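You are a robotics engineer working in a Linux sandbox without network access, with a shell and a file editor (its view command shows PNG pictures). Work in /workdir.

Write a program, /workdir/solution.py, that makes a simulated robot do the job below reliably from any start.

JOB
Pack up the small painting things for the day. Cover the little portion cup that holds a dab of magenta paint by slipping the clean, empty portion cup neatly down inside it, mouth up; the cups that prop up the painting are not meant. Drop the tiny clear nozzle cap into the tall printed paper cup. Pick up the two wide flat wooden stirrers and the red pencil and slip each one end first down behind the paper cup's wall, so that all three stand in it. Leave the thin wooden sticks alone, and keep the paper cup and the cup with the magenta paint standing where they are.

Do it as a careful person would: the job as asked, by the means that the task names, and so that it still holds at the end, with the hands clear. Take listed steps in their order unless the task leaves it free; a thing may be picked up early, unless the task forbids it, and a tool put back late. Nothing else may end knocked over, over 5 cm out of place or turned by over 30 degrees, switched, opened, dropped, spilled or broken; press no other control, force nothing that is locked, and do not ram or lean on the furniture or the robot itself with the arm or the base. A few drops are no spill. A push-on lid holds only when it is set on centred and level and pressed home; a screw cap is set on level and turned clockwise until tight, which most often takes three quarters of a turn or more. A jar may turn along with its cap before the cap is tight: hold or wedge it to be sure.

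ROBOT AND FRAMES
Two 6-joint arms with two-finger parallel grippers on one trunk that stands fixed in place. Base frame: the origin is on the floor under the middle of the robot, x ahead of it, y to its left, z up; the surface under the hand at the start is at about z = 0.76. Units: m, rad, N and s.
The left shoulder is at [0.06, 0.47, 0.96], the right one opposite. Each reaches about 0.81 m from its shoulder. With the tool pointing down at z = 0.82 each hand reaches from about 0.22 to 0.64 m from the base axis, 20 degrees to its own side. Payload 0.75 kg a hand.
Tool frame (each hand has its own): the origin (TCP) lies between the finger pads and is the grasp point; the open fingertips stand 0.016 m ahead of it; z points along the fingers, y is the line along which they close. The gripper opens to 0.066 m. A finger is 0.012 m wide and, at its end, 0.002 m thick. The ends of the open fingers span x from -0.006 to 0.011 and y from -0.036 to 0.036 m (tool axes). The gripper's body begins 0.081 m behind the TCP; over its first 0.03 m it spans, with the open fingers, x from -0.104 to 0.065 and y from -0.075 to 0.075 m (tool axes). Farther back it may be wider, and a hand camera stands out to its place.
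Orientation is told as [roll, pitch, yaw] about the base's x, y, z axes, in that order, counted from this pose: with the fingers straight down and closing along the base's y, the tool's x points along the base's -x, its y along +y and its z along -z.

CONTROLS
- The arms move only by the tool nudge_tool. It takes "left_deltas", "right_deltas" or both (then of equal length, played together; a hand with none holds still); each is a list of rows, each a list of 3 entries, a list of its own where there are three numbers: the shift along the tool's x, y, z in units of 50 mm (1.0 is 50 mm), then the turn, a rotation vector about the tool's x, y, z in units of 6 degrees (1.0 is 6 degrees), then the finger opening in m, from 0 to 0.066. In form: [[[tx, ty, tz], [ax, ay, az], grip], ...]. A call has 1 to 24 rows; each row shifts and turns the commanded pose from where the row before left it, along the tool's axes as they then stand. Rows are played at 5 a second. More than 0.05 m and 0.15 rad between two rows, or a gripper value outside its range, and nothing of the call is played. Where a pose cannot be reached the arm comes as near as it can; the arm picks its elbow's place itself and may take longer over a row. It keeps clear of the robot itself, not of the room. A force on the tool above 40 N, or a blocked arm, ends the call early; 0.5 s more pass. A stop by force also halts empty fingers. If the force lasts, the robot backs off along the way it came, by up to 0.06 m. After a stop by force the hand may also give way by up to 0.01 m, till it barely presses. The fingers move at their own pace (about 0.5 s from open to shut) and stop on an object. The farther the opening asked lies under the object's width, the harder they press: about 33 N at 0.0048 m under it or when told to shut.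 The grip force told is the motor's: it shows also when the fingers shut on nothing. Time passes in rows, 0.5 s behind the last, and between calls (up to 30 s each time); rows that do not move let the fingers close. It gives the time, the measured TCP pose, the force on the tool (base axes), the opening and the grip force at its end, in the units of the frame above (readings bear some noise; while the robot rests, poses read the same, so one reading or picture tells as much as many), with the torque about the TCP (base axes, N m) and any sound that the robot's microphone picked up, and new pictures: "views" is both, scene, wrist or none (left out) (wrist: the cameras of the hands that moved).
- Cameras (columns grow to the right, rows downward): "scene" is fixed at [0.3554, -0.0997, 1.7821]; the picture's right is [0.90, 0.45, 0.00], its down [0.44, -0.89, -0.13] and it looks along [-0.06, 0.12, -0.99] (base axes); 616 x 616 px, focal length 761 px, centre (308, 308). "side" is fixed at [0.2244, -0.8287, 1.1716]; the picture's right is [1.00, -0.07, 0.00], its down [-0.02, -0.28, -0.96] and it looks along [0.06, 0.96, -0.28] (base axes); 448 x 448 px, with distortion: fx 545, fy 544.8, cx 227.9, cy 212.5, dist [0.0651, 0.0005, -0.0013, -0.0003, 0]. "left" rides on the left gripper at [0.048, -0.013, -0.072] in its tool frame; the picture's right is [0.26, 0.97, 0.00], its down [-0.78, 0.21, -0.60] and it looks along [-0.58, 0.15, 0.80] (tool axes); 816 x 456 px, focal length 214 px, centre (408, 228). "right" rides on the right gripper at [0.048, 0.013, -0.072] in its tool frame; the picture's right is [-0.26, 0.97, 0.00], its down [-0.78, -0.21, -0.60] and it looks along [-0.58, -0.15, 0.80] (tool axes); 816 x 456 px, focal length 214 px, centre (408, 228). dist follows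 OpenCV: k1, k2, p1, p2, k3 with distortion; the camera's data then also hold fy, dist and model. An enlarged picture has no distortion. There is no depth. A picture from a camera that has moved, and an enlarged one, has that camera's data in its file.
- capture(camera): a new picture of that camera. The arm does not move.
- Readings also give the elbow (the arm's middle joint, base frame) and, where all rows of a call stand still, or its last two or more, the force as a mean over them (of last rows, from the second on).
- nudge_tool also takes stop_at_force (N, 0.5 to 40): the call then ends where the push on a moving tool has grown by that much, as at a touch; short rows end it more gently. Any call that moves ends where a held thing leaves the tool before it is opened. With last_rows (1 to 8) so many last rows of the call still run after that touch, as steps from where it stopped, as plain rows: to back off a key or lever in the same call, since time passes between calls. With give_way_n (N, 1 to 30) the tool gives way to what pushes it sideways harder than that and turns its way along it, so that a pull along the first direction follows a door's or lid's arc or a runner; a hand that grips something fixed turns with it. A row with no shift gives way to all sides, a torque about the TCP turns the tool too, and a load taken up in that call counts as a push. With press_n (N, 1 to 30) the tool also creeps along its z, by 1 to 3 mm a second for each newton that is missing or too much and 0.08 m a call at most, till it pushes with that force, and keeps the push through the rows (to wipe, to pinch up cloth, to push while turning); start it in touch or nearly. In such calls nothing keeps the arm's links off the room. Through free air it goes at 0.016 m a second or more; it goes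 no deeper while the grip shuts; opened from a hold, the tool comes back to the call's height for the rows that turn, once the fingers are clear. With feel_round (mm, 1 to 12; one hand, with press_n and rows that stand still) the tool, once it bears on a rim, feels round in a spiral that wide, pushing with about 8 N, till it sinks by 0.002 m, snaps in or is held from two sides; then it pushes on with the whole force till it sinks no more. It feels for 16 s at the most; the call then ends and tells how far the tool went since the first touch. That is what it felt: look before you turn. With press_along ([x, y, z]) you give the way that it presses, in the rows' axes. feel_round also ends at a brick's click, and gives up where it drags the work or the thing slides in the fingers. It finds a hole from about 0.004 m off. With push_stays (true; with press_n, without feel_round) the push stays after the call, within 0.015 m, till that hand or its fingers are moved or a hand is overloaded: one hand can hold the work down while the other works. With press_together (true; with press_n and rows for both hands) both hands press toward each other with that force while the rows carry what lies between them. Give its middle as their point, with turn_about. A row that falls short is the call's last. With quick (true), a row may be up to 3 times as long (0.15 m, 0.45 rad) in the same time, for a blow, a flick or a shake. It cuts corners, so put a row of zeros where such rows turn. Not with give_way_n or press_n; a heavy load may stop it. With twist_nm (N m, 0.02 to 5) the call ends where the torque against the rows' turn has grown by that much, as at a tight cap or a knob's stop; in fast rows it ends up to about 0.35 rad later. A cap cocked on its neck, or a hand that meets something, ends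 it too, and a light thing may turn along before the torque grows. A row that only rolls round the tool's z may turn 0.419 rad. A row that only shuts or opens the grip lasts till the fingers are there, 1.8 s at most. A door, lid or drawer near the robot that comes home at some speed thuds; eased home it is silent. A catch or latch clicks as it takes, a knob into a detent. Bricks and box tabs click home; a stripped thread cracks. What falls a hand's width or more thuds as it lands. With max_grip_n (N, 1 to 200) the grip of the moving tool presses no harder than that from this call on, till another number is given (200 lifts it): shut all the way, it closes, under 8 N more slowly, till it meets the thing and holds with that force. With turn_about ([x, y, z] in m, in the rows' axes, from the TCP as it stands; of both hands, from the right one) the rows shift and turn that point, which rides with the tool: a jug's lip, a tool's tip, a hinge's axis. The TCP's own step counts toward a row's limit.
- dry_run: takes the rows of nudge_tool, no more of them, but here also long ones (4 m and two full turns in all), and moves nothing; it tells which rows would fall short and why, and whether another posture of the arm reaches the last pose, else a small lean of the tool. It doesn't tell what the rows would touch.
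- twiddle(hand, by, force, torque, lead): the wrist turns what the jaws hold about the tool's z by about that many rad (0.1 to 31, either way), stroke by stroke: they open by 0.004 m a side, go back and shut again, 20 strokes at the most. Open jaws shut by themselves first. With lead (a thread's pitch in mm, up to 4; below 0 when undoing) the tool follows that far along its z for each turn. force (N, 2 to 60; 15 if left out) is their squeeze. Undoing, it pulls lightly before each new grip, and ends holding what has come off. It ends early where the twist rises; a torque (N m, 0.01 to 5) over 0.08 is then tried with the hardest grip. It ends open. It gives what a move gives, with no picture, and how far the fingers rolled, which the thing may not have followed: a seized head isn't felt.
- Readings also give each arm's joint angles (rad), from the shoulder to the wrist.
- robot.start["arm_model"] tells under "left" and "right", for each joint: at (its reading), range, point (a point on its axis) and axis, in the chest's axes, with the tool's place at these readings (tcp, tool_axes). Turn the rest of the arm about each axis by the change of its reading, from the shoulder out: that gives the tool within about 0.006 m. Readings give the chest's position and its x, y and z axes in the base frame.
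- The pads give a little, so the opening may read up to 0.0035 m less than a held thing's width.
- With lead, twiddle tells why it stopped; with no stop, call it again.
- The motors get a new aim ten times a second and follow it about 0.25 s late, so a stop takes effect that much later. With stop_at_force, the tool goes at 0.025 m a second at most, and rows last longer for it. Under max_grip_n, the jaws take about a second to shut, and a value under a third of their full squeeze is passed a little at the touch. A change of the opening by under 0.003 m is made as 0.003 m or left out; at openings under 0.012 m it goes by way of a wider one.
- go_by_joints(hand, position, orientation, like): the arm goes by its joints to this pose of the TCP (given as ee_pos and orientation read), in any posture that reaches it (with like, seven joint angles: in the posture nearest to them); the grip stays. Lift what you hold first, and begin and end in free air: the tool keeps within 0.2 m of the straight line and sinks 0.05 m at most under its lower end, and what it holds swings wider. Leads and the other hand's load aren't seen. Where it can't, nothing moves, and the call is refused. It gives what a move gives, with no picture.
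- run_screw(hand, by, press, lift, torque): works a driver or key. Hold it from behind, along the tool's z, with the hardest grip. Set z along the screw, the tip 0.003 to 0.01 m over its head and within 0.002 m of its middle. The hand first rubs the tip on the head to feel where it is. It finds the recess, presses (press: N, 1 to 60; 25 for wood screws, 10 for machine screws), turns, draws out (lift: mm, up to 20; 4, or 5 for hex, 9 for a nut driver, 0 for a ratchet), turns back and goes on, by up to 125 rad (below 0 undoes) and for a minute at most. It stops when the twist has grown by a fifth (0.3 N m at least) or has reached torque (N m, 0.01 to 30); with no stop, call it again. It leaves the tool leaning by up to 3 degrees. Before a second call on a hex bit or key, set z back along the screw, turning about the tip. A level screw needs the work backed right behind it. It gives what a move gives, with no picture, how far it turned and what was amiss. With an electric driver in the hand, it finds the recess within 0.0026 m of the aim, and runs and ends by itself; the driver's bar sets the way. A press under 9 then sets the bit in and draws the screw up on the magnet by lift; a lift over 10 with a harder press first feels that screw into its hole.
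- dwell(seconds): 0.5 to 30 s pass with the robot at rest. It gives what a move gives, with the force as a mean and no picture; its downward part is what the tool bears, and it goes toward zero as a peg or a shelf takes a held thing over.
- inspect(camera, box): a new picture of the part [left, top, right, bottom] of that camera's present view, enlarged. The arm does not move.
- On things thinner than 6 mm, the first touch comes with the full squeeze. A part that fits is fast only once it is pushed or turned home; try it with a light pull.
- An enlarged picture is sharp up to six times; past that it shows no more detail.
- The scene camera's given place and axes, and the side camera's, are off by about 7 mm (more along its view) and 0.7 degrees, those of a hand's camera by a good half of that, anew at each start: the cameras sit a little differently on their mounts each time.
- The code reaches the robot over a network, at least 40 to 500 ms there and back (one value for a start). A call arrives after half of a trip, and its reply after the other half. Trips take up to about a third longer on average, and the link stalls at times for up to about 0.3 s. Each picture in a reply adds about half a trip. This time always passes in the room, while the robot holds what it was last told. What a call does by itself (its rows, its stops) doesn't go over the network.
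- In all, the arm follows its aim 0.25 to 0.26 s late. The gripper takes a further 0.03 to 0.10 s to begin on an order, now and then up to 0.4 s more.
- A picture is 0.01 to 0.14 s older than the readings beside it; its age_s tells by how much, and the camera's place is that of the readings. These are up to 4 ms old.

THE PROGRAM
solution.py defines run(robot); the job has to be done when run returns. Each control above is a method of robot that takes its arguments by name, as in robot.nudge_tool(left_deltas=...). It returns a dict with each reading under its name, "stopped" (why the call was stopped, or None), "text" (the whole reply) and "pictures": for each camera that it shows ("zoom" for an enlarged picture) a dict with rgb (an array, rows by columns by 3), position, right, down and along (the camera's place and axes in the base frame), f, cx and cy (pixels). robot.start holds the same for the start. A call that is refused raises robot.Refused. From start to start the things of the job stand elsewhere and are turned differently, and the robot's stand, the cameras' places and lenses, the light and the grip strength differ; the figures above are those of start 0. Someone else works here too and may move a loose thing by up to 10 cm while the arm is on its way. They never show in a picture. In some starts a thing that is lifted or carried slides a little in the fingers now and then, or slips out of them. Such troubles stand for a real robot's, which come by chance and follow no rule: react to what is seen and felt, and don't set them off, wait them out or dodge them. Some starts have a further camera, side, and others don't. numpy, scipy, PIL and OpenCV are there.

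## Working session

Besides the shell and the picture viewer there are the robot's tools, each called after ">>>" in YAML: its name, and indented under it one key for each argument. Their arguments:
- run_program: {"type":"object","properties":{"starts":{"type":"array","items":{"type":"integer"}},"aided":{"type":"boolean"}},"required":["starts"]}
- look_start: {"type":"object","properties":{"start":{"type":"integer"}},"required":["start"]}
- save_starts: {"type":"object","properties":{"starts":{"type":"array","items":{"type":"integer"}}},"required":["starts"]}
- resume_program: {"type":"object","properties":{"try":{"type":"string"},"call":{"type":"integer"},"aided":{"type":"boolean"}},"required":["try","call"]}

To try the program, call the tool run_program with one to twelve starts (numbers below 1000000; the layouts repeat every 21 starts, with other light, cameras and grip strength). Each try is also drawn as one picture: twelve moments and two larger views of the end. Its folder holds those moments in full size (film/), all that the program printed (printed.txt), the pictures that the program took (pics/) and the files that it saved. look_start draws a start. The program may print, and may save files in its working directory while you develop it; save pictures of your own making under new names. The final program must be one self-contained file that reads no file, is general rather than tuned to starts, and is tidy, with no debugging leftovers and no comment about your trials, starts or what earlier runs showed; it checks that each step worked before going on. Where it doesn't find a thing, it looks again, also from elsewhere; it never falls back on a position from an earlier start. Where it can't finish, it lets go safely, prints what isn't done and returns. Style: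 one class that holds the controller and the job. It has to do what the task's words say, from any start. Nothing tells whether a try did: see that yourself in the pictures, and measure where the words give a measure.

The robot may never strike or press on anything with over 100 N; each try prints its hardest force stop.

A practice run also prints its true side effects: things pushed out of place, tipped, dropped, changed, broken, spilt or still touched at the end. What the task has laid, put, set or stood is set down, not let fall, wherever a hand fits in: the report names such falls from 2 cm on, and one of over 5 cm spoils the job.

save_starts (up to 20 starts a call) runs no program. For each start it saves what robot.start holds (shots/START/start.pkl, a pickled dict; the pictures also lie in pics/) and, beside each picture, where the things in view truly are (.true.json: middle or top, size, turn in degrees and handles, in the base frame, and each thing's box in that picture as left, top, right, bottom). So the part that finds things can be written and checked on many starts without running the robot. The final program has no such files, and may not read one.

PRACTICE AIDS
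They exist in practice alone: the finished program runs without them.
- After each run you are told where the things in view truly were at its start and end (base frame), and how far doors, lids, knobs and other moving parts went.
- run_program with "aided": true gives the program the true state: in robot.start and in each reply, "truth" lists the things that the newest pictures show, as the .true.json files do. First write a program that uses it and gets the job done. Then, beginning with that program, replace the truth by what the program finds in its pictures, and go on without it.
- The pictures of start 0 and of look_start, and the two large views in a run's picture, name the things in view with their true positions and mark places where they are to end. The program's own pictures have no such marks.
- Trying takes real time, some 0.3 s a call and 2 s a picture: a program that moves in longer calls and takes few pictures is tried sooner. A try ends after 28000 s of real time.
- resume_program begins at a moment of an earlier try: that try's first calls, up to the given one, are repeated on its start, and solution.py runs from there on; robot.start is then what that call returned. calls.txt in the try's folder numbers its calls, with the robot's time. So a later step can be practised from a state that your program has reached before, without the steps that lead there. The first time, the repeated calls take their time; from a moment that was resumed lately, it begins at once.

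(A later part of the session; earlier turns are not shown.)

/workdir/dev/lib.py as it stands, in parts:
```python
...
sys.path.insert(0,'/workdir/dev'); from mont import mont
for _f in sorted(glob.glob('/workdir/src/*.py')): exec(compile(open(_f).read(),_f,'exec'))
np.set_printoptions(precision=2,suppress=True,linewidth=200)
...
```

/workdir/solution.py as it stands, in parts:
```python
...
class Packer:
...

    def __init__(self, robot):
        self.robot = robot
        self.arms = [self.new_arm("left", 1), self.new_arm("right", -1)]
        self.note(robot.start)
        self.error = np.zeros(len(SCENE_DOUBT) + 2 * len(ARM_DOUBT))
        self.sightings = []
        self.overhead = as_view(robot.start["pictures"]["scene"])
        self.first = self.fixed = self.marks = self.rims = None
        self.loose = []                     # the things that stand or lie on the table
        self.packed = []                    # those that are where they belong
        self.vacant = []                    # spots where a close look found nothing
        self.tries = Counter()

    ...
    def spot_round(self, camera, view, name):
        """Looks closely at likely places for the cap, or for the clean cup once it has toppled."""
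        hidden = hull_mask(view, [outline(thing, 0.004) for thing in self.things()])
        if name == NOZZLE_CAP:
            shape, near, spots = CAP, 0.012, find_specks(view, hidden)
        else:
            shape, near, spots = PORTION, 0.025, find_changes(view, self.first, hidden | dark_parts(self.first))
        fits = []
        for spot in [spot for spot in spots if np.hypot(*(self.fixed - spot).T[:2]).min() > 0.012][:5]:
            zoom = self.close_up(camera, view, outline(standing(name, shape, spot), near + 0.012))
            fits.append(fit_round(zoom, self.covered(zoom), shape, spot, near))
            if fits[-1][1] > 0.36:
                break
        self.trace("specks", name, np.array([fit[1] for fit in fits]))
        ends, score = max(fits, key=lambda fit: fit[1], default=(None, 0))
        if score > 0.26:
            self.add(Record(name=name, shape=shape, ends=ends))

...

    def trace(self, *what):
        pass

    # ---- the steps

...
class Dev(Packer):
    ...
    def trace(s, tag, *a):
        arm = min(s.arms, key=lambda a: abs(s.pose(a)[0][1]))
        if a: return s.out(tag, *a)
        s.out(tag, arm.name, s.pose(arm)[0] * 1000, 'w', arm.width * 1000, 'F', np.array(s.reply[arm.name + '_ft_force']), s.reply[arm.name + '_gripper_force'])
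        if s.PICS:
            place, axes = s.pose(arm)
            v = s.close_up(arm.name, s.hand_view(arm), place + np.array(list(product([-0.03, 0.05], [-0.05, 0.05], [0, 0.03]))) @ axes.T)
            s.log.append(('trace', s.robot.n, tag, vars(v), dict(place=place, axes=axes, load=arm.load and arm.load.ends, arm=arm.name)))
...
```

```bash
cd /workdir; cat src/a_geom.py src/b_pic.py
```

```text
"""Packs up the small painting things with a two-armed robot.

The overhead camera finds the things. The hand cameras calibrate the arms against marks on the
table and measure each thing again from close by. Lengths are in m, angles in rad.
"""
from collections import Counter
from functools import partial
from itertools import product
from types import SimpleNamespace as Record

import cv2
import numpy as np
from scipy import ndimage
from scipy.optimize import least_squares
from scipy.spatial.transform import Rotation

# ---------------------------------------------------------------------------- the things

TABLE = 0.76
TABLE_FRONT = 0.25                          # nearer to the robot than this, a thing may fall off
UP = np.array([0.0, 0.0, 1.0])
PORTION = Record(foot=0.015, wall=0.0192, rim=0.0205, bead=0.0012, mouth=0.018, height=0.0343, width=0.041, thick=0.041)
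PAPER = Record(foot=0.031, rim=0.045, mouth=0.0415, height=0.112, floor=0.003)
CAP = Record(foot=0.008, wall=0.0078, rim=0.0078, bead=0.0002, height=0.029, width=0.016, thick=0.016)
STIRRER = Record(length=0.150, painted=0.150, width=0.018, thick=0.002)
PENCIL = Record(length=0.172, painted=0.135, width=0.0076, thick=0.0076)
PAINT_CUP, CLEAN_CUP, PAPER_CUP = "cup with the paint", "clean cup", "paper cup"
NOZZLE_CAP, WIDE_STIRRER, RED_PENCIL = "nozzle cap", "wide stirrer", "pencil"
NESTED = 0.022                              # how much higher the inner portion cup stands
STICK_INSET = 0.018                         # a stick is held this far from its end
STICK_DROP = 0.008                          # and let go this far over the cup's floor
WORKPLACE, WORK_HALF = np.array([0.42, 0.0, TABLE]), 0.38    # the part of the table that is searched

# ---------------------------------------------------------------------------- the robot

DOWN = np.diag([-1.0, 1.0, -1.0])           # tool axes at zero roll, pitch and yaw
UPPER_ARM = np.array([0.05955, 0.0, 0.3])
FOREARM, HAND = 0.3, 0.2
TIP = np.array([0.0023, 0.0, 0.016])        # middle between the fingertips, tool frame
TIP_HALF_WIDTH = 0.006
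OPEN = 0.066
STAND_FRONT, STAND_TOP = 0.19, 0.84         # the platform that carries the arms
# Postures that keep clear of the joints' ends, a straight wrist and a stretched elbow,
# at which the joints' friction reads as a large force.
JOINTS_LOW = np.array([-2.9, -1.5, 0.85, -2.2, 0.4, -2.9])
JOINTS_HIGH = np.array([2.9, 1.15, 2.7, 2.2, 2.1, 2.9])
REVERSAL_SCATTER = np.array([0.0015, 0.005, 0.003, 0.002, 0.002, 0.003])
# How far an arm may be off: joint zeros, sag of three joints, shoulder, fingertips, camera axes.
ARM_DOUBT = np.repeat([0.025, 0.01, 0.0015, 0.0007, 0.005], [6, 3, 3, 3, 3])
SCENE_DOUBT = np.repeat([0.006, 0.009], 3)


def rot(vector):
    return Rotation.from_rotvec(vector).as_matrix()


def unrot(matrix):
    return Rotation.from_matrix(matrix).as_rotvec()


def swing(yaw, pitch):
    """The rotations by pitch about y and then by yaw about z."""
    yaw, pitch = np.broadcast_arrays(yaw, pitch)
    a, b, c, d = np.cos(yaw), np.sin(yaw), np.cos(pitch), np.sin(pitch)
    return np.stack([a * c, -b, a * d, b * c, a, b * d, -d, 0 * d, c], -1).reshape(*yaw.shape, 3, 3)


def unit(vector):
    return vector / np.linalg.norm(vector, axis=-1, keepdims=True)


def turn_onto(a, b):
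    """The least rotation that points a the way of b."""
    axis = np.cross(unit(a), unit(b))
    return rot(unit(axis + 1e-12) * np.arctan2(np.linalg.norm(axis), unit(a) @ unit(b)))


def heading(angle):
    """The level unit vectors at these angles about z."""
    return np.stack([np.cos(angle), np.sin(angle), np.zeros_like(angle)], -1)


def frame_along(way):
    """Axes whose z points this way and whose y is level."""
    return swing(np.arctan2(way[1], way[0]), np.arctan2(np.hypot(way[0], way[1]), way[2]))


def circle(centre, radius, count=24, axis=UP):
    return centre + radius * heading(np.linspace(0, 2 * np.pi, count, endpoint=False)) @ frame_along(axis).T


def at_height(point, z):
    return np.array([point[0], point[1], z])


def level_gap(a, b):
    return float(np.hypot(*(a - b)[:2]))


def segment_distance(points, a, b):
    along = np.clip((points - a) @ (b - a) / ((b - a) @ (b - a)), 0, 1)
    return np.linalg.norm(points - a - along[..., None] * (b - a), axis=-1)


def standing(name, shape, foot):
    return Record(name=name, shape=shape, ends=foot + np.outer([0, shape.height], UP))


def axis_of(thing):
    return unit(thing.ends[1] - thing.ends[0])


def radii(shape):
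    return (shape.width / 2,) * 2 if shape in (STIRRER, PENCIL) else (shape.foot, shape.rim)


def outline(thing, pad):
    """Points whose hull covers the thing."""
    way = axis_of(thing)
    return np.vstack([circle(end + sign * pad * way * (way[2] < 0.5), radius + pad, axis=way)
                      for end, radius, sign in zip(thing.ends, radii(thing.shape), (-1, 1))])


def is_flat(thing):
    return thing.shape in (STIRRER, PENCIL) and thing.ends[:, 2].max() < TABLE + 0.02


def stands_on_table(thing):
    return axis_of(thing)[2] > 0.9 and thing.ends[0, 2] < TABLE + 0.005


def is_stacked(thing):
    return bool(thing.ends[:, 2].min() > TABLE + PORTION.foot + 0.003)


def is_nested(inner, outer):
    offset = inner.ends[1] - outer.ends[1] - UP * NESTED
    return abs(offset[2]) < 0.0035 and np.linalg.norm(offset) < 0.008 and axis_of(inner)[2] > 0.99


def tool_axes(yaw, lean):
    """Fingers down and closing along a level line; a positive lean points them to the tool's x."""
    return swing(yaw, lean) @ DOWN


def links(q):
    """The upper arm and the forearm as vectors, and the tool's axes, at these joint angles."""
    waist, shoulder, elbow, twist, wrist, roll = np.moveaxis(q, -1, 0)
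    fore = swing(waist, shoulder + elbow)
    return swing(waist, shoulder) @ UPPER_ARM, fore[..., 2] * FOREARM, fore @ swing(twist, wrist) @ swing(roll, 0)


def forward(shoulder, q):
    upper, fore, axes = links(q)
    return shoulder + upper + fore + HAND * axes[..., 2], axes


def inverse(shoulder, place, axes):
    """Joint angles for tool poses, elbow up. Out of reach, the elbow comes out stretched."""
    wrist = place - HAND * axes[..., 2] - shoulder
    upper, kink = np.linalg.norm(UPPER_ARM), np.arctan2(UPPER_ARM[0], UPPER_ARM[2])
    cos = ((wrist ** 2).sum(-1) - upper ** 2 - FOREARM ** 2) / (2 * upper * FOREARM)
    bend = np.arccos(np.clip(cos, -1, 1))
    waist = np.arctan2(wrist[..., 1], wrist[..., 0])
    pitch = (np.arctan2(np.hypot(wrist[..., 0], wrist[..., 1]), wrist[..., 2])
             - np.arctan2(FOREARM * np.sin(bend), upper + FOREARM * np.cos(bend)))
    m = swing(waist, pitch + bend).swapaxes(-1, -2) @ axes
    return np.stack([waist, pitch - kink, bend + kink,
                     np.arctan2(m[..., 1, 2], m[..., 0, 2]), np.arccos(np.clip(m[..., 2, 2], -1, 1)),
                     np.arctan2(m[..., 2, 1], -m[..., 2, 0])], -1)


def joint_margin(q):
    return np.minimum(q - JOINTS_LOW, JOINTS_HIGH - q).min(-1)


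def levers(q):
    """The level lever arms by which gravity loads the shoulder, the elbow and the wrist."""
    upper, fore, axes = links(q)
    out = heading(q[..., 0])
    parts = [(link * out).sum(-1) for link in (upper, fore, axes[..., 2] * HAND / 2)]
    return np.stack([sum(parts), sum(parts[1:]), parts[2]], -1)


def friction_band(q):
    """By how much the command leads each joint while that turns backward, and while forward."""
    shoulder, elbow, wrist = levers(q)
    low = [-3.0, -84 * shoulder, -3 - 35 * elbow, -3.0, -4 - 37 * wrist, -4.0]
    high = [3.0, 10 - 31 * shoulder, 5 - 17 * elbow, 3.0, 4 - 37 * wrist, 4.0]
    return np.array(low) / 1000, np.array(high) / 1000


def correction(q, goal, forward_last, weights):
    """Turns of those few joints that bring the tool nearest to its pose at the goal.

    A joint that has to turn back through its friction lands less exactly, so it may be left out.
    """
    place, axes = forward(np.zeros(3), np.vstack([q, q + 1e-4 * np.eye(6), goal]))
    shifts = np.hstack([place[1:] - place[0], unrot(axes[1:] @ axes[0].T)]) * weights
    slopes, wanted = shifts[:6].T / 1e-4, shifts[6]
    best = np.linalg.norm(wanted) ** 2, np.zeros(6)
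    for chosen in list(product([False, True], repeat=6))[1:]:
        turns = np.linalg.lstsq(slopes * chosen, wanted, rcond=1e-3)[0] * chosen
        scatter = np.where((turns > 0) == forward_last, 0.0007, REVERSAL_SCATTER) * chosen
        miss = ((slopes @ turns - wanted) ** 2).sum() + ((slopes * scatter) ** 2).sum()
        best = min(best, (miss, turns), key=lambda option: option[0])
    return best[1]


def joint_bias(q, error):
    """True less read joint angles, for an arm with this error."""
    bias = np.zeros(np.shape(q)) + error[:6]
    bias[..., [1, 2, 4]] += levers(q) * error[6:9]
    return bias


def true_pose(arm, q, error):
    """Where the tool truly is when the joints read q."""
    place, axes = forward(arm.shoulder + error[9:12], q + joint_bias(q, error))
    return place + axes @ error[12:15], axes


def joints_for(arm, place, axes):
    """What the joints read when the tool truly is at this pose."""
    q = inverse(arm.shoulder + arm.error[9:12], place - axes @ arm.error[12:15], axes)
    return q - joint_bias(q, arm.error)


def camera_pose(arm, q, error):
    place, axes = true_pose(arm, q, error)
    camera = axes @ rot(error[15:]) @ arm.camera_axes
    return place + axes @ TIP - camera @ arm.tip_in_camera, camera


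# ---------------------------------------------------------------------------- pictures

def as_view(picture):
    u, _, vt = np.linalg.svd(np.array([picture["right"], picture["down"], picture["along"]], float).T)
    return Record(rgb=picture["rgb"], place=np.array(picture["position"], float), axes=u @ vt,
                  f=picture["f"], centre=np.array([picture["cx"], picture["cy"]]) - 0.5)


def placed(view, place, axes):
    return Record(**{**vars(view), "place": place, "axes": axes})


def shifted(view, error):
    return placed(view, view.place + error[:3], rot(error[3:]) @ view.axes)


def project(view, points):
    local = (points - view.place) @ view.axes
    return view.centre + view.f * local[..., :2] / np.maximum(local[..., 2:], 1e-4)


def rays(view, pixels):
    local = (np.asarray(pixels, float) - view.centre) / view.f
    return np.concatenate([local, np.ones_like(local[..., :1])], -1) @ view.axes.T


def cast(view, pixels, z):
    """The points at height z that these pixels show."""
    ray = rays(view, pixels)
    return view.place + ray * ((z - view.place[2]) / np.minimum(ray[..., 2], -1e-6))[..., None]


def pixels_per_mm(view, point):
    return view.f * 0.001 / max((point - view.place) @ view.axes[:, 2], 0.03)


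def in_picture(view, pixels, border=0):
    size = np.array(view.rgb.shape[1::-1])
    return ((pixels >= border) & (pixels <= size - 1 - border)).all(-1)


def sample(view, image, points):
    """The image's values at a two-dimensional array of points, and which of them it shows."""
    pixels = np.clip(project(view, points), -1e4, 1e4).astype(np.float32)
    values = cv2.remap(image, pixels[..., 0], pixels[..., 1], cv2.INTER_LINEAR,
                       borderMode=cv2.BORDER_REPLICATE)
    return values, in_picture(view, pixels)


def blur(image, sigma):
    return cv2.GaussianBlur(image, (0, 0), sigma)


def grow(mask, size):
    return cv2.dilate(mask.astype(np.uint8), np.ones((2 * size + 1,) * 2, np.uint8)) > 0


def brightness(view):
    """The brightest channel, as a share of the table's."""
    value = blur(view.rgb.max(2).astype(np.float32), 0.7)
    return value / np.percentile(value, 80)


def dark_parts(view, level=0.5):
    """Mask of the large dark areas: the robot, the floor and the painting on its tray."""
    _, labels, stats, _ = cv2.connectedComponentsWithStats((brightness(view) < level).astype(np.uint8))
    large = (stats[:, cv2.CC_STAT_AREA] > 1500)[labels] & (labels > 0)
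    return ~grow(~grow(large, 9), 6)


def hull_mask(view, bodies):
    """Mask of what these convex bodies, each given by points, cover in the picture."""
    mask = np.zeros(view.rgb.shape[:2], np.uint8)
    for points in bodies:
        ahead = points[(points - view.place) @ view.axes[:, 2] > 0.01]
        if len(ahead) > 2:
            pixels = np.clip(project(view, ahead), -8000, 8000).astype(np.int32)
            cv2.fillConvexPoly(mask, cv2.convexHull(pixels), 1)
    return mask > 0
```

```bash
cd /workdir; cat src/c_find.py
```

```text
# ---------------------------------------------------------------------------- finding things

def grid_round(centre, half, step):
    steps = step * np.arange(-round(half / step), round(half / step) + 1)
    return centre + np.stack(np.meshgrid(steps, steps, [0.0], indexing="ij"), -1)[:, :, 0]


def log_grey(view):
    return np.log(view.rgb.mean(2, dtype=np.float32) + 10)


def edge_field(view, grid, faint):
    """The direction of rising brightness over a level grid, as complex numbers up to size one."""
    grey, seen = sample(view, log_grey(view), grid)
    grey = blur(grey, 0.7)
    slope = (cv2.Sobel(grey, -1, 0, 1) + 1j * cv2.Sobel(grey, -1, 1, 0)) / 8
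    return slope / np.hypot(abs(slope), faint) * seen


def ring_score(field, radius, signed):
    """For each cell, the share of a ring round it that runs along an edge; radius is in cells."""
    steps = np.arange(-int(radius) - 2, int(radius) + 3)
    offset = steps[:, None] + 1j * steps
    weight = np.maximum(1 - abs(abs(offset) - radius), 0)
    power = 1 if signed else 2
    kernel, field = weight / weight.sum() * np.exp(1j * power * np.angle(offset)), field ** power
    return sum(cv2.filter2D(part(field).astype(np.float32), -1, part(kernel), borderType=cv2.BORDER_CONSTANT)
               for part in (np.real, np.imag))


def peaks(score, apart, least):
    """The cells of the local maxima, best first."""
    cells = np.argwhere((score == ndimage.maximum_filter(score, 2 * apart + 1)) & (score > least))
    return [tuple(cell) for cell in cells[np.argsort(-score[tuple(cells.T)])]]


def mean_colour(view, points):
    return sample(view, view.rgb.astype(np.float32), points[None])[0][0].mean(0)


def darkness(view, foot, shape):
    """How much darker a cup at this foot would be inside than at its rim."""
    top = foot + UP * shape.height
    floor = at_height(foot, TABLE + 0.005)
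    inside = np.vstack([circle(floor, 0.3 * shape.foot), circle(top, 0.3 * shape.foot)])
    rim = circle(top, (shape.rim + shape.mouth) / 2)
    return float(np.log(mean_colour(view, rim).mean() / max(mean_colour(view, inside).mean(), 1)))


def mouth_score(view, grid, shape, faint, scales):
    """How well a rim of this shape fits at each cell of the grid, for each of some scales."""
    step = grid[1, 0, 0] - grid[0, 0, 0]
    field = edge_field(view, grid, faint)
    radius = shape.mouth if shape is PORTION else shape.rim
    return np.array([ring_score(field, radius * k / step, signed=shape is PORTION) for k in scales])


def find_cups(view, shape):
    """Rough feet of what looks like standing cups of this shape, best first."""
    grid = grid_round(WORKPLACE + UP * shape.height, WORK_HALF, 0.001)
    score = mouth_score(view, grid, shape, 0.01, (0.98, 1, 1.02)).max(0)
    found = []
    for cell in peaks(score, 20, 0.8 if shape is PORTION else 0.3)[:10]:
        foot = at_height(grid[cell], TABLE)
        found.append((score[cell] + (shape is PAPER) * 0.3 * darkness(view, foot, shape), foot))
    return [foot for score, foot in sorted(found, key=lambda f: -f[0]) if score > 0.6]


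def crest(grid, score, near):
    """The middle of the highest crest within this distance of the grid's centre, and its score."""
    centre = grid[len(grid) // 2, len(grid) // 2]
    score = score * (np.linalg.norm(grid - centre, axis=-1) <= near)
    top = grid[np.unravel_index(score.argmax(), score.shape)[-2:]]
    weight = np.maximum(score - 0.9 * score.max(), 1e-9) * (np.linalg.norm(grid - top, axis=-1) < 0.002)
    weight = weight.reshape(-1, *grid.shape[:2]).sum(0)
    return (grid * weight[..., None]).sum((0, 1)) / weight.sum(), float(score.max())


def fit_cup(view, foot, shape, near):
    """The exact foot of a cup that stands near this one, and how well its rim shows."""
    grid = grid_round(foot + UP * shape.height, shape.rim * 1.1 + near, shape.rim / 70)
    top, score = crest(grid, mouth_score(view, grid, shape, 0.012, np.arange(0.94, 1.061, 0.015)), near)
    return at_height(top, foot[2]), score


def shows_paint(view, foot):
    """Whether the floor of a portion cup looks more magenta than the table."""
    red, yellow = np.moveaxis(tints(view), -1, 0)
    floor = np.vstack([circle(foot + UP * 0.006, radius) for radius in (0.004, 0.008, 0.012)])
    return np.percentile(sample(view, red - yellow, floor[None])[0], 75) > 0.12


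def find_specks(view, hidden):
    """Places on the table where sharp edges of several directions meet, best first."""
    grid = grid_round(WORKPLACE + UP * 0.005, WORK_HALF, 0.001)
    grey = log_grey(view)
    fine = blur(grey, 0.6) - blur(grey, 1.4)
    slope = cv2.Sobel(fine, -1, 1, 0) + 1j * cv2.Sobel(fine, -1, 0, 1)
    field = (slope / np.hypot(abs(slope), 0.07)) ** 2 * ~hidden
    parts, seen = sample(view, np.dstack([abs(field), field.real, field.imag]).astype(np.float32), grid)
    close, wide = (part[..., 0] - np.hypot(part[..., 1], part[..., 2]) for part in (blur(parts, 5), blur(parts, 14)))
    table = cv2.medianBlur(np.uint8(brightness(view) > 0.65), 7).astype(np.float32)
    score = (close - wide) * seen * (sample(view, table, grid)[0] > 0.5)
    return [at_height(grid[cell], TABLE) for cell in peaks(score, 15, 0.01)]


def find_changes(view, earlier, hidden):
    """Places on the table where a fixed camera shows edges that an earlier picture lacks, best first."""
    grid = grid_round(WORKPLACE + UP * 0.015, WORK_HALF, 0.002)
    now, before = (blur(grey, 0.7) - blur(grey, 2.0) for grey in (log_grey(view), log_grey(earlier)))
    fresh = np.minimum(abs(now), abs(now - before))
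    fresh, seen = sample(view, np.clip(fresh - 0.005, 0, 0.02) * ~hidden, grid)
    return [at_height(grid[cell], TABLE) for cell in peaks(blur(fresh * seen, 7), 10, 0.0005)]


def tints(view):
    """Red over green and green over blue, as logarithms, with the table's own tint taken off."""
    log = np.log(view.rgb.astype(np.float32) + 10)
    tint = log[..., :2] - log[..., 1:]
    bright = (brightness(view) > 0.75) & (view.rgb.max(2) < 253)
    return tint - np.median(tint[bright], 0) if bright.any() else tint


def stick_colour(view, shape):
    """How far each pixel has the stick's colour, from 0 to 1."""
    red, yellow = np.moveaxis(tints(view), -1, 0)
    if shape is PENCIL:
        return np.clip((red - 1.5 * np.maximum(yellow - 0.1, 0) - 0.06) / 0.16, 0, 1)
    return np.clip((yellow - 0.06) / 0.16, 0, 1) * np.clip((0.6 - red) / 0.2, 0, 1) * (brightness(view) > 0.5)


def stick_image(view, hidden, shape, grid):
    """Over a grid: 0.5 where the stick's colour shows, -0.5 where not, 0 where nothing does."""
    colour, seen = sample(view, blur(stick_colour(view, shape), 0.6), grid)
    seen &= sample(view, hidden.astype(np.float32), grid)[0] < 0.5
    return ((colour - 0.5) * seen).astype(np.float32)


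def find_sticks(view, hidden, shape):
    """Rough ends of the sticks of this shape that lie on the table, best first."""
    step = 0.002
    grid = grid_round(WORKPLACE + UP * shape.thick / 2, WORK_HALF, step)
    image = stick_image(view, hidden, shape, grid)
    offsets = grid_round(np.zeros(3), shape.length / 2 + 0.012, step)
    angles, scores = np.radians(np.arange(0, 180, 2.0)), []
    for angle in angles:
        along, across = (abs(offsets @ heading(angle + turn)) for turn in (0, np.pi / 2))
        inner = (along < shape.painted / 2) & (across < shape.width / 2 - 0.001)
        outer = (along < shape.painted / 2 + 0.008) & (across < shape.width / 2 + 0.007)
        outer &= (along > shape.painted / 2 + 0.002) | (across > shape.width / 2 + 0.002)
        scores.append(cv2.filter2D(image, -1, 1.5 * inner / inner.sum() - 0.5 * outer / outer.sum()))
    scores, found = np.array(scores), []
    while scores.max() > 0.45 and len(found) < 4:
        k, i, j = np.unravel_index(scores.argmax(), scores.shape)
        found.append(grid[i, j] + np.outer([-0.5, 0.5], heading(angles[k])) * shape.length)
        scores[:, segment_distance(grid, *found[-1]) < 0.014] = 0
    return found


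def fit_stick(view, hidden, shape, ends, near):
    """The exact ends of a stick that lies near these, and the share of its length that shows."""
    step, middle, way = 0.0004, ends.mean(0), unit(ends[1] - ends[0])
    across = np.cross(UP, way)
    s, t = (step * np.arange(-round(half / step), round(half / step) + 1)
            for half in (shape.length / 2 + near + 0.005, shape.width / 2 + near + 0.005))
    image = stick_image(view, hidden, shape, middle + s[:, None, None] * way + t[:, None] * across)
    cells = 2 * round(shape.width / step / 2) + 1
    band = blur(cv2.blur(image, (cells, 5)) - 0.5 * cv2.blur(image, (cells + 16, 5)), 1.5)
    best = band.argmax(1)
    good = (band.max(1) > 0.2) & (abs(t[best]) < near)
    if good.sum() * step < 0.02:
        return ends, 0.0
    shift, slope = least_squares(lambda x: x[0] + x[1] * s[good] - t[best[good]], [np.median(t[best[good]]), 0],
                                 loss="cauchy", f_scale=0.0005, x_scale=[0.001, 0.02]).x
    column = np.clip(np.round((shift + slope * s - t[0]) / step), 0, len(t) - 1).astype(int)
    profile = cv2.blur(image, (cells // 3, 1))[np.arange(len(s)), column]
    sums = ndimage.uniform_filter1d(profile, round(shape.painted / step), mode="constant")
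    sums = np.where(abs(s) <= near, sums, -1)
    slide = s[sums > sums.max() - 0.002].mean()
    middle, way = middle + slide * way + (shift + slope * slide) * across, unit(way + slope * across)
    shown = (good & (abs(shift + slope * s - t[best]) < 0.0015)).sum() * step / shape.painted
    wrong = (profile[abs(s - slide) < shape.painted / 2] < -0.25).mean()
    return middle + np.outer([-0.5, 0.5], way) * shape.length, float(shown - 2 * wrong)


def search(score, size, count=1200):
    """The values that score best, by rounds of random draws that close in on them.

    score(draws, stage) rates many draws at once; stage runs from 0, lenient, to 2, exact.
    Each value is expected to be 0, give or take 1.
    """
    random = np.random.default_rng(0)
    middle, cover = np.zeros(size), np.eye(size)
    for stage, number in ((0, 5), (0, 1), (0, 1), (1, 1), (1, 1), (1, 1), (2, 1), (2, 1), (2, 1)):
        draws = random.multivariate_normal(middle, cover, number * count)
        draws[0] = middle
        best = draws[np.argsort(0.01 * (draws ** 2).sum(1) - score(draws, stage))[:25]]
        best = best[np.linalg.norm(best - best[0], axis=1) < 1.5]
        middle = best.mean(0)
        cover = (best - middle).T @ (best - middle) / len(best) + cover / 8
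    return middle


def fit_pose(scorer, ends, axes, spread):
    """The ends near these that the scorer rates best, and their score.

    spread tells how far the second end may shift along the axes, and the thing turn about them.
    """
    def moved(draws):
        shifts, turns = (part @ axes.T for part in np.hsplit(draws * spread, 2))
        return ends[1] + shifts[:, None] + (ends - ends[1]) @ rot(turns).swapaxes(1, 2)
    best = moved(search(lambda draws, stage: scorer(moved(draws), stage), 6)[None])
    return best[0], float(scorer(best, 2)[0])


def contour(eye, shape, ends):
    """Points on the edges of a round thing in each of many poses, their directions and weights.

    An edge that runs on beyond the ends of the cap is not its flank, and weighs against it.
    """
    foot, top = ends[:, :1], ends[:, 1:]
    axis = unit(top - foot)
    side = unit(np.cross(axis, eye - foot))
    front = np.cross(side, axis)
    angles = np.linspace(0, 2 * np.pi, 28, endpoint=False)[:, None]
    out, tangent = np.cos(angles) * front + np.sin(angles) * side, np.cos(angles) * side - np.sin(angles) * front
    rim = top - shape.bead * axis + (shape.rim - shape.bead) * out
    bead = shape.bead * unit(np.cross(tangent, eye - rim))
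    shares = np.tile(np.r_[-0.6, -0.35, np.linspace(0.08, 0.92, 8), 1.35, 1.6], 2)[:, None]
    signs = np.repeat([-1, 1], 12)[:, None]
    flank = foot + shares * (top - foot) + signs * (shape.foot + shares * (shape.wall - shape.foot)) * side
    inside = abs(shares[:, 0] - 0.5) < 0.5
    facing = ((eye - foot - shape.foot * out) * out).sum(-1) > 0
    oblique = np.minimum(4 * np.linalg.norm(np.cross(axis, unit(eye - foot)), axis=-1) ** 2, 1)
    if shape is CAP:
        weights = [np.full(facing.shape, share) for share in (0.5, 0.5, 1.0)] + [oblique * np.where(inside, 4, -6)]
    else:
        from_top = ((eye - top) * axis).sum(-1) > 0
        weights = [np.where(from_top, 1.0, facing * (0.2 + 0.8 * oblique))] * 2
        weights += [np.where(from_top, facing * oblique, 1.0), oblique * inside]
    return (np.concatenate([rim + bead, rim - bead, foot + shape.foot * out, flank], 1),
            np.concatenate([tangent] * 3 + [np.broadcast_to(axis, flank.shape)], 1), np.concatenate(weights, 1))


def outline_scorer(view, hidden, shape, near, faint=0.02):
    """A function that rates poses of a round thing, given by its ends, by the picture's edges."""
    scale = pixels_per_mm(view, near)
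    grey = blur(log_grey(view), max(0.15 * scale, 0.7))
    slope = (cv2.Sobel(grey, -1, 1, 0) + 1j * cv2.Sobel(grey, -1, 0, 1)) / 8 * scale
    field = (slope / np.hypot(abs(slope), np.hypot(faint, 1.2 * blur(abs(slope), 1.5 * scale)))) ** 2 * ~hidden
    field = np.dstack([field.real, field.imag]).astype(np.float32)
    fields = [blur(field, spread * scale) for spread in (0.9, 0.4, 0.15)]

    def score(ends, stage):
        points, ways, weights = contour(view.place, shape, ends)
        values, seen = sample(view, fields[stage], points)
        way = (project(view, points + 0.0002 * ways) - project(view, points)) @ [1, 1j]
        fits = -((values @ [1, -1j]) * (way / (abs(way) + 1e-9)) ** 2).real
        fits = np.where(weights < 0, np.maximum(fits, 0), fits)
        return (fits * seen * weights).sum(1) / np.maximum(weights, 0).sum(1)
    return score


def resting(shape, spots, yaw, tilt):
    """The ends of a round thing that rests at each of these spots, its axis tilted from upright."""
    ends = np.outer([-0.5, 0.5], heading(yaw) * np.sin(tilt) + UP * np.cos(tilt)) * shape.height
    return spots[:, None] + ends - UP * (ends[:, 2] - np.sin(tilt) * np.array(radii(shape))).min()


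def lying_tilt(shape):
    return np.arctan2(shape.height, shape.rim - shape.foot)


def fit_round(view, hidden, shape, spot, near):
    """The ends of a round thing that rests near a spot either way up or on its side, and their score."""
    scorer = outline_scorer(view, hidden, shape, spot)
    spots = grid_round(spot, near, 0.0012).reshape(-1, 3)
    spots = spots[np.linalg.norm(spots - spot, axis=1) <= near]
    postures = [(0.0, [0.0]), (lying_tilt(shape), np.radians(np.arange(0, 180 if shape is CAP else 360, 7.5)))]
    fits = []
    for tilt, yaws in postures + [(np.pi, [0.0])] * (shape is PORTION):
        poses = [resting(shape, spots, yaw, tilt) for yaw in yaws]
        best = np.concatenate(poses)[np.concatenate([scorer(part, 0) for part in poses]).argmax()]
        fits.append(fit_pose(scorer, best, np.eye(3), [0.0012, 0.0012, 0.0003, 0.01, 0.01, 0.08]))
    return max(fits, key=lambda fit: fit[1])


def stick_scorer(views, shape, near, shares, hand=()):
    """A function that rates poses of a stick by its colour in several pictures at once.

    The colour has to show at these shares of the way from the first end, and not beyond that end.
    What the hand's parts hide is left out, and what belongs to known sticks counts for nothing.
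    """
    fields = []
    for view in views:
        scale = pixels_per_mm(view, near)
        hidden = grow(hull_mask(view, hand), round(5 * scale)) & grow(brightness(view) < 0.45, round(scale))
        shown = np.float32(~hidden)
        colour = blur(stick_colour(view, shape), 0.4 * scale)
        wide = cv2.dilate(colour, np.ones((2 * round(1.5 * scale) + 1,) * 2))
        *softened, middle = (blur(image * shown, spread * scale) / (blur(shown, spread * scale) + 1e-3) for image, spread
                             in ((wide, 2.5), (wide, 1.5), (wide, 1.0), (colour, 250 * shape.width)))
        fields.append([np.dstack([(0.6 * soft + 0.4 * middle) * shown, shown]) for soft in softened])

    def score(ends, stage, known=()):
        free, way = ends[:, :1], ends[:, 1:] - ends[:, :1]
        points = free + shares[:, None] * way
        unknown = np.prod([segment_distance(points, *other) > shape.width for other in known], 0)
        values = []
        for view, field in zip(views, fields):
            ray = unit(free - view.place)
            beyond = free + unit(np.cross(ray, np.cross(ray, way))) * (shape.thick / 2 + 0.004)
            colour, shown = np.moveaxis(sample(view, field[stage], np.hstack([points, beyond]))[0], -1, 0)
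            values.append(((colour[:, :-1] * unknown).sum(1) + 0.2) / (shown[:, :-1].sum(1) + 0.4) - 0.2 * colour[:, -1])
        return 0.7 * np.min(values, 0) + 0.3 * np.mean(values, 0)
    return score


def find_standing(views, paper, shape, expected, most):
    """The ends, top first, of the sticks of this shape that stand in the paper cup.

    Those beyond the expected number have to show more clearly.
    """
    feet = grid_round(paper.ends[0] + UP * PAPER.floor, PAPER.foot, 0.005).reshape(-1, 3)
    feet = feet[np.linalg.norm(feet - feet.mean(0), axis=1) < PAPER.foot - 0.003]
    rests = np.vstack([circle(paper.ends[1], PAPER.mouth - inset, 72) for inset in (0.002, 0.007, 0.014, 0.022)])
    poses = np.array(list(product(rests, feet)))
    poses[:, 0] = poses[:, 1] + unit(poses[:, 0] - poses[:, 1]) * shape.length
    found = []
    scorer = partial(stick_scorer(views, shape, paper.ends[1], 1 - np.linspace(0.110, 0.145, 10) / shape.length), known=found)
    while len(found) < most:
        ends, score = fit_pose(scorer, poses[scorer(poses, 0).argmax()], np.eye(3), [0.004, 0.004, 0.002, 0.03, 0.03, 0])
        if score < (0.2 if len(found) < expected else 0.45):
            break
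        found.append(ends)
    return found
```

```bash
cd /workdir; cat src/d_cal.py
```

```text
# ---------------------------------------------------------------------------- calibration

CHART_STEP, PATCH = 0.0015, 9
CHART = np.stack(np.meshgrid(np.arange(0.15, 0.75, CHART_STEP), np.arange(-0.46, 0.46, CHART_STEP),
                             [TABLE], indexing="ij"), -1)[:, :, 0]


def chart_point(cells):
    return CHART[0, 0] + CHART_STEP * np.concatenate([cells, np.zeros_like(cells[..., :1])], -1)


def table_pattern(view, hidden):
    """The table's fine pattern as seen from straight above, and where the picture shows it."""
    rgb, seen = sample(view, view.rgb.astype(np.float32), CHART)
    seen &= sample(view, hidden.astype(np.float32), CHART)[0] == 0
    log = np.log(rgb + 10)
    log = np.dstack([0.5 * log.mean(2), log[..., 0] - log[..., 1], log[..., 2] - log[..., 1]])
    weight = seen.astype(np.float32)
    fine, coarse = (blur(log * weight[..., None], sigma) / (blur(weight, sigma)[..., None] + 1e-4)
                    for sigma in (1.2, 5))
    return (fine - coarse) * weight[..., None], seen


def find_marks(view, hidden, sticks):
    """Paint spots and ends of sticks in the overhead picture that a hand camera can find again."""
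    pattern, seen = table_pattern(view, dark_parts(view, 0.65) | hidden)
    gx, gy = cv2.Sobel(pattern, -1, 1, 0) / 8, cv2.Sobel(pattern, -1, 0, 1) / 8
    xx, xy, yy = (blur(m.sum(2), 3) for m in (gx * gx, gx * gy, gy * gy))
    strength = np.sqrt(np.maximum((xx + yy) / 2 - np.hypot((xx - yy) / 2, xy), 0))
    inner = ndimage.minimum_filter(seen, 2 * PATCH - 3, mode="constant")
    inner[:PATCH + 1] = inner[-PATCH - 1:] = inner[:, :PATCH + 1] = inner[:, -PATCH - 1:] = False
    busy = np.linalg.norm(pattern, axis=2)
    spots = []
    for stick in sticks:
        way = unit(stick.ends[1] - stick.ends[0])
        for point in stick.ends.mean(0) + np.outer([-1, 1], way) * (stick.shape.painted / 2 - 0.002):
            on_table = cast(view, project(view, point), TABLE)
            cell = np.clip(np.round((on_table - CHART[0, 0])[:2] / CHART_STEP), 0, np.array(inner.shape) - 1)
            spots.append((*cell.astype(int), point[2]))
    for i, j in peaks(strength * inner, 7, 0.002):
        ring = np.round(circle(np.array([i, j, 0]), PATCH + 1)[:, :2]).astype(int)
        alone = np.median(busy[tuple(ring.T)]) < 0.35 * busy[i - 3:i + 4, j - 3:j + 4].max()
        if alone and all(segment_distance(CHART[i, j], *stick.ends) > 0.02 for stick in sticks):
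            spots.append((i, j, TABLE))
    return [Record(cell=np.array([i, j]), pixel=project(view, CHART[i, j]), z=z,
                   patch=pattern[i - PATCH:i + PATCH + 1, j - PATCH:j + PATCH + 1])
            for i, j, z in spots if inner[i, j]][:60]


def likeness(view, hidden, marks, reach):
    """For each mark, how well the picture matches it at shifts of up to reach cells."""
    pattern, seen = table_pattern(view, hidden)
    side = 2 * PATCH + 1
    pattern = np.pad(pattern, ((reach + PATCH,) * 2,) * 2 + ((0, 0),))
    energy = cv2.boxFilter((pattern ** 2).sum(2), -1, (side, side), normalize=False)[PATCH:-PATCH, PATCH:-PATCH]
    whole = np.pad(cv2.blur(seen.astype(np.float32), (side - 4, side - 4)) > 0.97, reach)
    scores = []
    for mark in marks:
        i, j = mark.cell
        window = np.s_[i:i + 2 * reach + 1, j:j + 2 * reach + 1]
        area = pattern[i:i + 2 * reach + side, j:j + 2 * reach + side]
        own = (mark.patch ** 2).sum()
        theirs = np.maximum(energy[window], 0.2 * own)
        score = cv2.matchTemplate(area, mark.patch, cv2.TM_CCORR) / np.sqrt(own * theirs)
        scores.append(score * np.sqrt(np.minimum(1, 5 * own / theirs)) * whole[window])
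    return np.array(scores)


def summit(score):
    """Where a score peaks, to a fraction of a cell; None if that is at its border."""
    i, j = np.unravel_index(score.argmax(), score.shape)
    s = score[max(i - 1, 0):i + 2, max(j - 1, 0):j + 2]
    if s.shape != (3, 3) or s.min() <= 0:
        return None
    cross = (s[2, 2] + s[0, 0] - s[2, 0] - s[0, 2]) / 4
    bend = np.array([[s[2, 1] + s[0, 1] - 2 * s[1, 1], cross], [cross, s[1, 2] + s[1, 0] - 2 * s[1, 1]]])
    if np.linalg.det(bend) <= 0:
        return None
    slope = np.array([s[2, 1] - s[0, 1], s[1, 2] - s[1, 0]]) / 2
    return np.array([i, j]) - np.clip(np.linalg.solve(bend, slope), -1, 1)


def match_marks(view, hidden, marks, reach):
    """The marks that the picture shows near their expected places, and their pixels in it."""
    found, pixels = [], []
    for mark, score in zip(marks, likeness(view, hidden, marks, reach)):
        top = summit(score)
        if top is not None and score.max() > 0.7:
            found.append(mark)
            pixels.append(project(view, chart_point(mark.cell + top - reach)))
    return found, np.array(pixels).reshape(-1, 2)


def align_roughly(view, hidden, marks):
    """The view, turned and shifted so that it fits the marks; it may be many degrees off."""
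    reach = 55
    scores = np.maximum(likeness(view, hidden, marks, reach) - 0.4, 0) ** 2
    scores = ndimage.uniform_filter(ndimage.maximum_filter(scores, (1, 11, 11)), (1, 5, 5))
    points = chart_point(np.array([mark.cell for mark in marks], float))
    turns = rot(np.radians(list(product(np.arange(-12, 12.1, 1.2), repeat=3))))
    ray = (points - view.place) @ turns
    seen_at = view.place + ray * (TABLE - view.place[2]) / np.minimum(ray[..., 2:], -1e-3)
    cells = np.clip(np.round((seen_at - points)[..., :2] / CHART_STEP), -reach, reach).astype(int)
    votes = scores[np.arange(len(marks)), cells[..., 0] + reach, cells[..., 1] + reach]
    view = placed(view, view.place, turns[(votes * (abs(cells) < reach).all(-1)).sum(1).argmax()] @ view.axes)
    for reach in (12, 7):
        found, pixels = match_marks(view, hidden, marks, reach)
        if len(found) < 4:
            break
        points = chart_point(np.array([mark.cell for mark in found], float))
        fit = least_squares(lambda e: np.r_[(project(shifted(view, e), points) - pixels).ravel(), e * 50],
                            np.zeros(6), loss="cauchy", f_scale=2, x_scale=0.01)
        view = shifted(view, fit.x)
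    return view


def tip_in_camera(arm, views, width):
    """The middle between the open fingertips in the camera's frame, from their inner corners.

    The fingers are what stays dark in all of these pictures.
    """
    view = Record(**{**vars(views[0]), "rgb": np.max([view.rgb for view in views], 0)})
    corners = TIP + np.array([[TIP_HALF_WIDTH, -width / 2, 0], [TIP_HALF_WIDTH, width / 2, 0]])
    local = (corners - TIP) @ arm.camera_axes
    dark = cv2.morphologyEx((brightness(view) < 0.52).astype(np.uint8), cv2.MORPH_OPEN, np.ones((3, 3)))
    _, labels = cv2.connectedComponents(dark)
    found = []
    for side, corner in zip((-1, 1), local):
        def pixel(offset):
            point = arm.tip_in_camera + corner + np.array(offset) @ arm.camera_axes
            return view.centre + view.f * point[:2] / point[2]
        expected = pixel([0, 0, 0])
        u, v = np.clip(pixel([-0.003, side * 0.009, -0.022]), 0, np.array(dark.shape[::-1]) - 1).astype(int)
        finger = np.argwhere((labels == labels[v, u]) & (dark > 0))[:, ::-1]
        finger = finger[np.linalg.norm(finger - expected, axis=1) < 0.15 * view.f]
        if len(finger) < 100:
            return arm.tip_in_camera
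        outward = unit(pixel([0.001, -side * 0.001, 0]) - expected)
        found.append(finger[np.argsort(finger @ outward)[-3:]].mean(0) + outward)

    def misses(tip):
        points = tip + local
        return (view.centre + view.f * points[:, :2] / points[:, 2:] - found).ravel()
    fit = least_squares(misses, arm.tip_in_camera, x_scale=0.001)
    return fit.x if abs(fit.fun).max() < 0.012 * view.f else arm.tip_in_camera


def adjust(arms, scene, sightings, start):
    """Errors of the overhead camera and of both arms that best explain all sightings of marks.

    Also returns each sighting's misses, in units of what is to be expected.
    """
    doubt = np.r_[SCENE_DOUBT, ARM_DOUBT, ARM_DOUBT]
    groups = []
    for k, arm in enumerate(arms):
        own = [s for s in sightings if s.arm is arm]
        if own:
            which = np.concatenate([np.full(len(s.z), i) for i, s in enumerate(own)])
            groups.append((arm, slice(6 + 18 * k, 24 + 18 * k), np.array([s.q for s in own]), which,
                           *(np.concatenate([getattr(s, key) for s in own])
                             for key in ("overhead", "z", "seen", "doubt"))))

    def misses(x):
        error, out = x * doubt, []
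        for arm, part, q, which, overhead, z, seen, spread in groups:
            places, axes = camera_pose(arm, q, error[part])
            points = cast(shifted(scene, error[:6]), overhead, z)
            local = np.einsum("ki,kij->kj", points - places[which], axes[which])
            out.append((local[:, :2] / np.maximum(local[:, 2:], 0.01) - seen) / spread[:, None])
        return np.vstack(out)

    def softened(x, width):
        miss = misses(x)
        size = np.maximum((miss ** 2).sum(1, keepdims=True) / width ** 2, 1e-9)
        return np.r_[(miss * np.sqrt(np.log1p(size) / size)).ravel(), x]
    x = start / doubt
    for width in (8.0, 2.0):
        x = least_squares(softened, x, args=(width,), ftol=1e-4, max_nfev=30).x
    return x * doubt, np.linalg.norm(misses(x), axis=1)


def sighting(arm, q, view, marks, pixels):
    z = np.array([mark.z for mark in marks])
    depth = (cast(view, pixels, z) - view.place) @ view.axes[:, 2]
    return Record(arm=arm, q=q, overhead=np.array([mark.pixel for mark in marks]), z=z,
                  seen=(pixels - view.centre) / view.f, doubt=np.hypot(0.002, 0.0005 / np.maximum(depth, 0.03)))
```

```bash
cd /workdir; cat > dev/final.py <<'EOF'
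# builds the final solution.py: the source without its tracing; then lints it
import re,glob,ast,sys,collections
s=''.join(open(f).read() for f in sorted(glob.glob('/workdir/src/*.py')))
s=s.replace('    def trace(self, *what):\n        pass\n\n','')
s=''.join(l for l in s.splitlines(True) if 'self.trace(' not in l).rstrip()+'\n'
out=sys.argv[1] if len(sys.argv)>1 else '/workdir/solution.py'
open(out,'w').write(s); T=ast.parse(s)
for i,l in enumerate(s.splitlines(),1):
    if len(l)>120 or l!=l.rstrip(): print('long',i,len(l),l.strip())
loads=collections.Counter(n.id if isinstance(n,ast.Name) else n.attr for n in ast.walk(T) if isinstance(n,(ast.Name,ast.Attribute)) and isinstance(n.ctx,ast.Load))
for n in ast.walk(T):
    if isinstance(n,ast.FunctionDef):
        if not loads[n.name] and n.name not in('run','__init__'): print('unused def',n.name)
        ld={m.id for m in ast.walk(n) if isinstance(m,ast.Name) and isinstance(m.ctx,ast.Load)}
        st={m.id for m in ast.walk(n) if isinstance(m,ast.Name) and isinstance(m.ctx,ast.Store)}|{a.arg for a in n.args.args}
        for v in st-ld-{'_'}: print('unused var',n.name,v)
    if isinstance(n,ast.Attribute) and isinstance(n.ctx,ast.Store) and not loads[n.attr]: print('unused attr',n.attr)
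    if isinstance(n,ast.Call) and getattr(n.func,'id','')=='Record':
        for k in n.keywords:
            if k.arg and not loads[k.arg]: print('unused field',k.arg,n.lineno)
for n in T.body:
    if isinstance(n,ast.Assign):
        for m in ast.walk(n):
            if isinstance(m,ast.Name) and isinstance(m.ctx,ast.Store) and not loads[m.id]: print('unused const',m.id)
print(len(s.splitlines()),'lines; no docstring:',[n.name for n in ast.walk(T) if isinstance(n,ast.FunctionDef) and not ast.get_docstring(n) and n.end_lineno-n.lineno>5])
EOF
python3 dev/final.py /tmp/final.py
```

```text
long 616 121 *softened, middle = (blur(image * shown, spread * scale) / (blur(shown, spread * scale) + 1e-3) for image, spread
long 629 121 values.append(((colour[:, :-1] * unknown).sum(1) + 0.2) / (shown[:, :-1].sum(1) + 0.4) - 0.2 * colour[:, -1])
long 645 126 scorer = partial(stick_scorer(views, shape, paper.ends[1], 1 - np.linspace(0.110, 0.145, 10) / shape.length), known=found)
long 647 121 ends, score = fit_pose(scorer, poses[scorer(poses, 0).argmax()], np.eye(3), [0.004, 0.004, 0.002, 0.03, 0.03, 0])
long 883 123 apart = np.linalg.norm(np.maximum(offset - np.array([length, load.shape.width, load.shape.thick]) / 2, 0), axis=-1)
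long 1085 121 return np.array(reply[name + "_ee_pos"]), Rotation.from_euler("xyz", reply[name + "_orientation"]).as_matrix() @ DOWN
long 1353 124 self.close_up(arm.name, self.hand_view(arm), points) for arm in self.arms if all(arm is not o for o in without)]
long 1481 121 spread = [near / 2, near / 2] + ([0.004, 0.2, 0.2, 0] if is_stacked(thing) else [0.0005, 0.005, 0.005, 0.08])
long 1528 125 pick = grasps(arm, cup.ends[end], frame, CUP_HOLD, OPEN, self.obstacles(cup, outer if is_stacked(cup) else None))
long 1623 123 pick = grasps(arm, cap.ends.mean(0), swing(np.arctan2(way[1], way[0]), 0), CAP_HOLD, 0.04, self.obstacles(cap))
long 1700 124 plans.append((mark + marks.max(), stick, share, shift, arm, ways[0].axes.reshape(-1, 3, 3)[marks.argmax()]))
unused var pose self
unused var own_pose self
unused var holds self
unused var hand_view self
1827 lines; no docstring: ['score', 'score', 'misses', '__init__', 'new_arm', 'spot_cap_inside', 'nest_cup', 'drop_cap', 'stand_stick', 'work']
```

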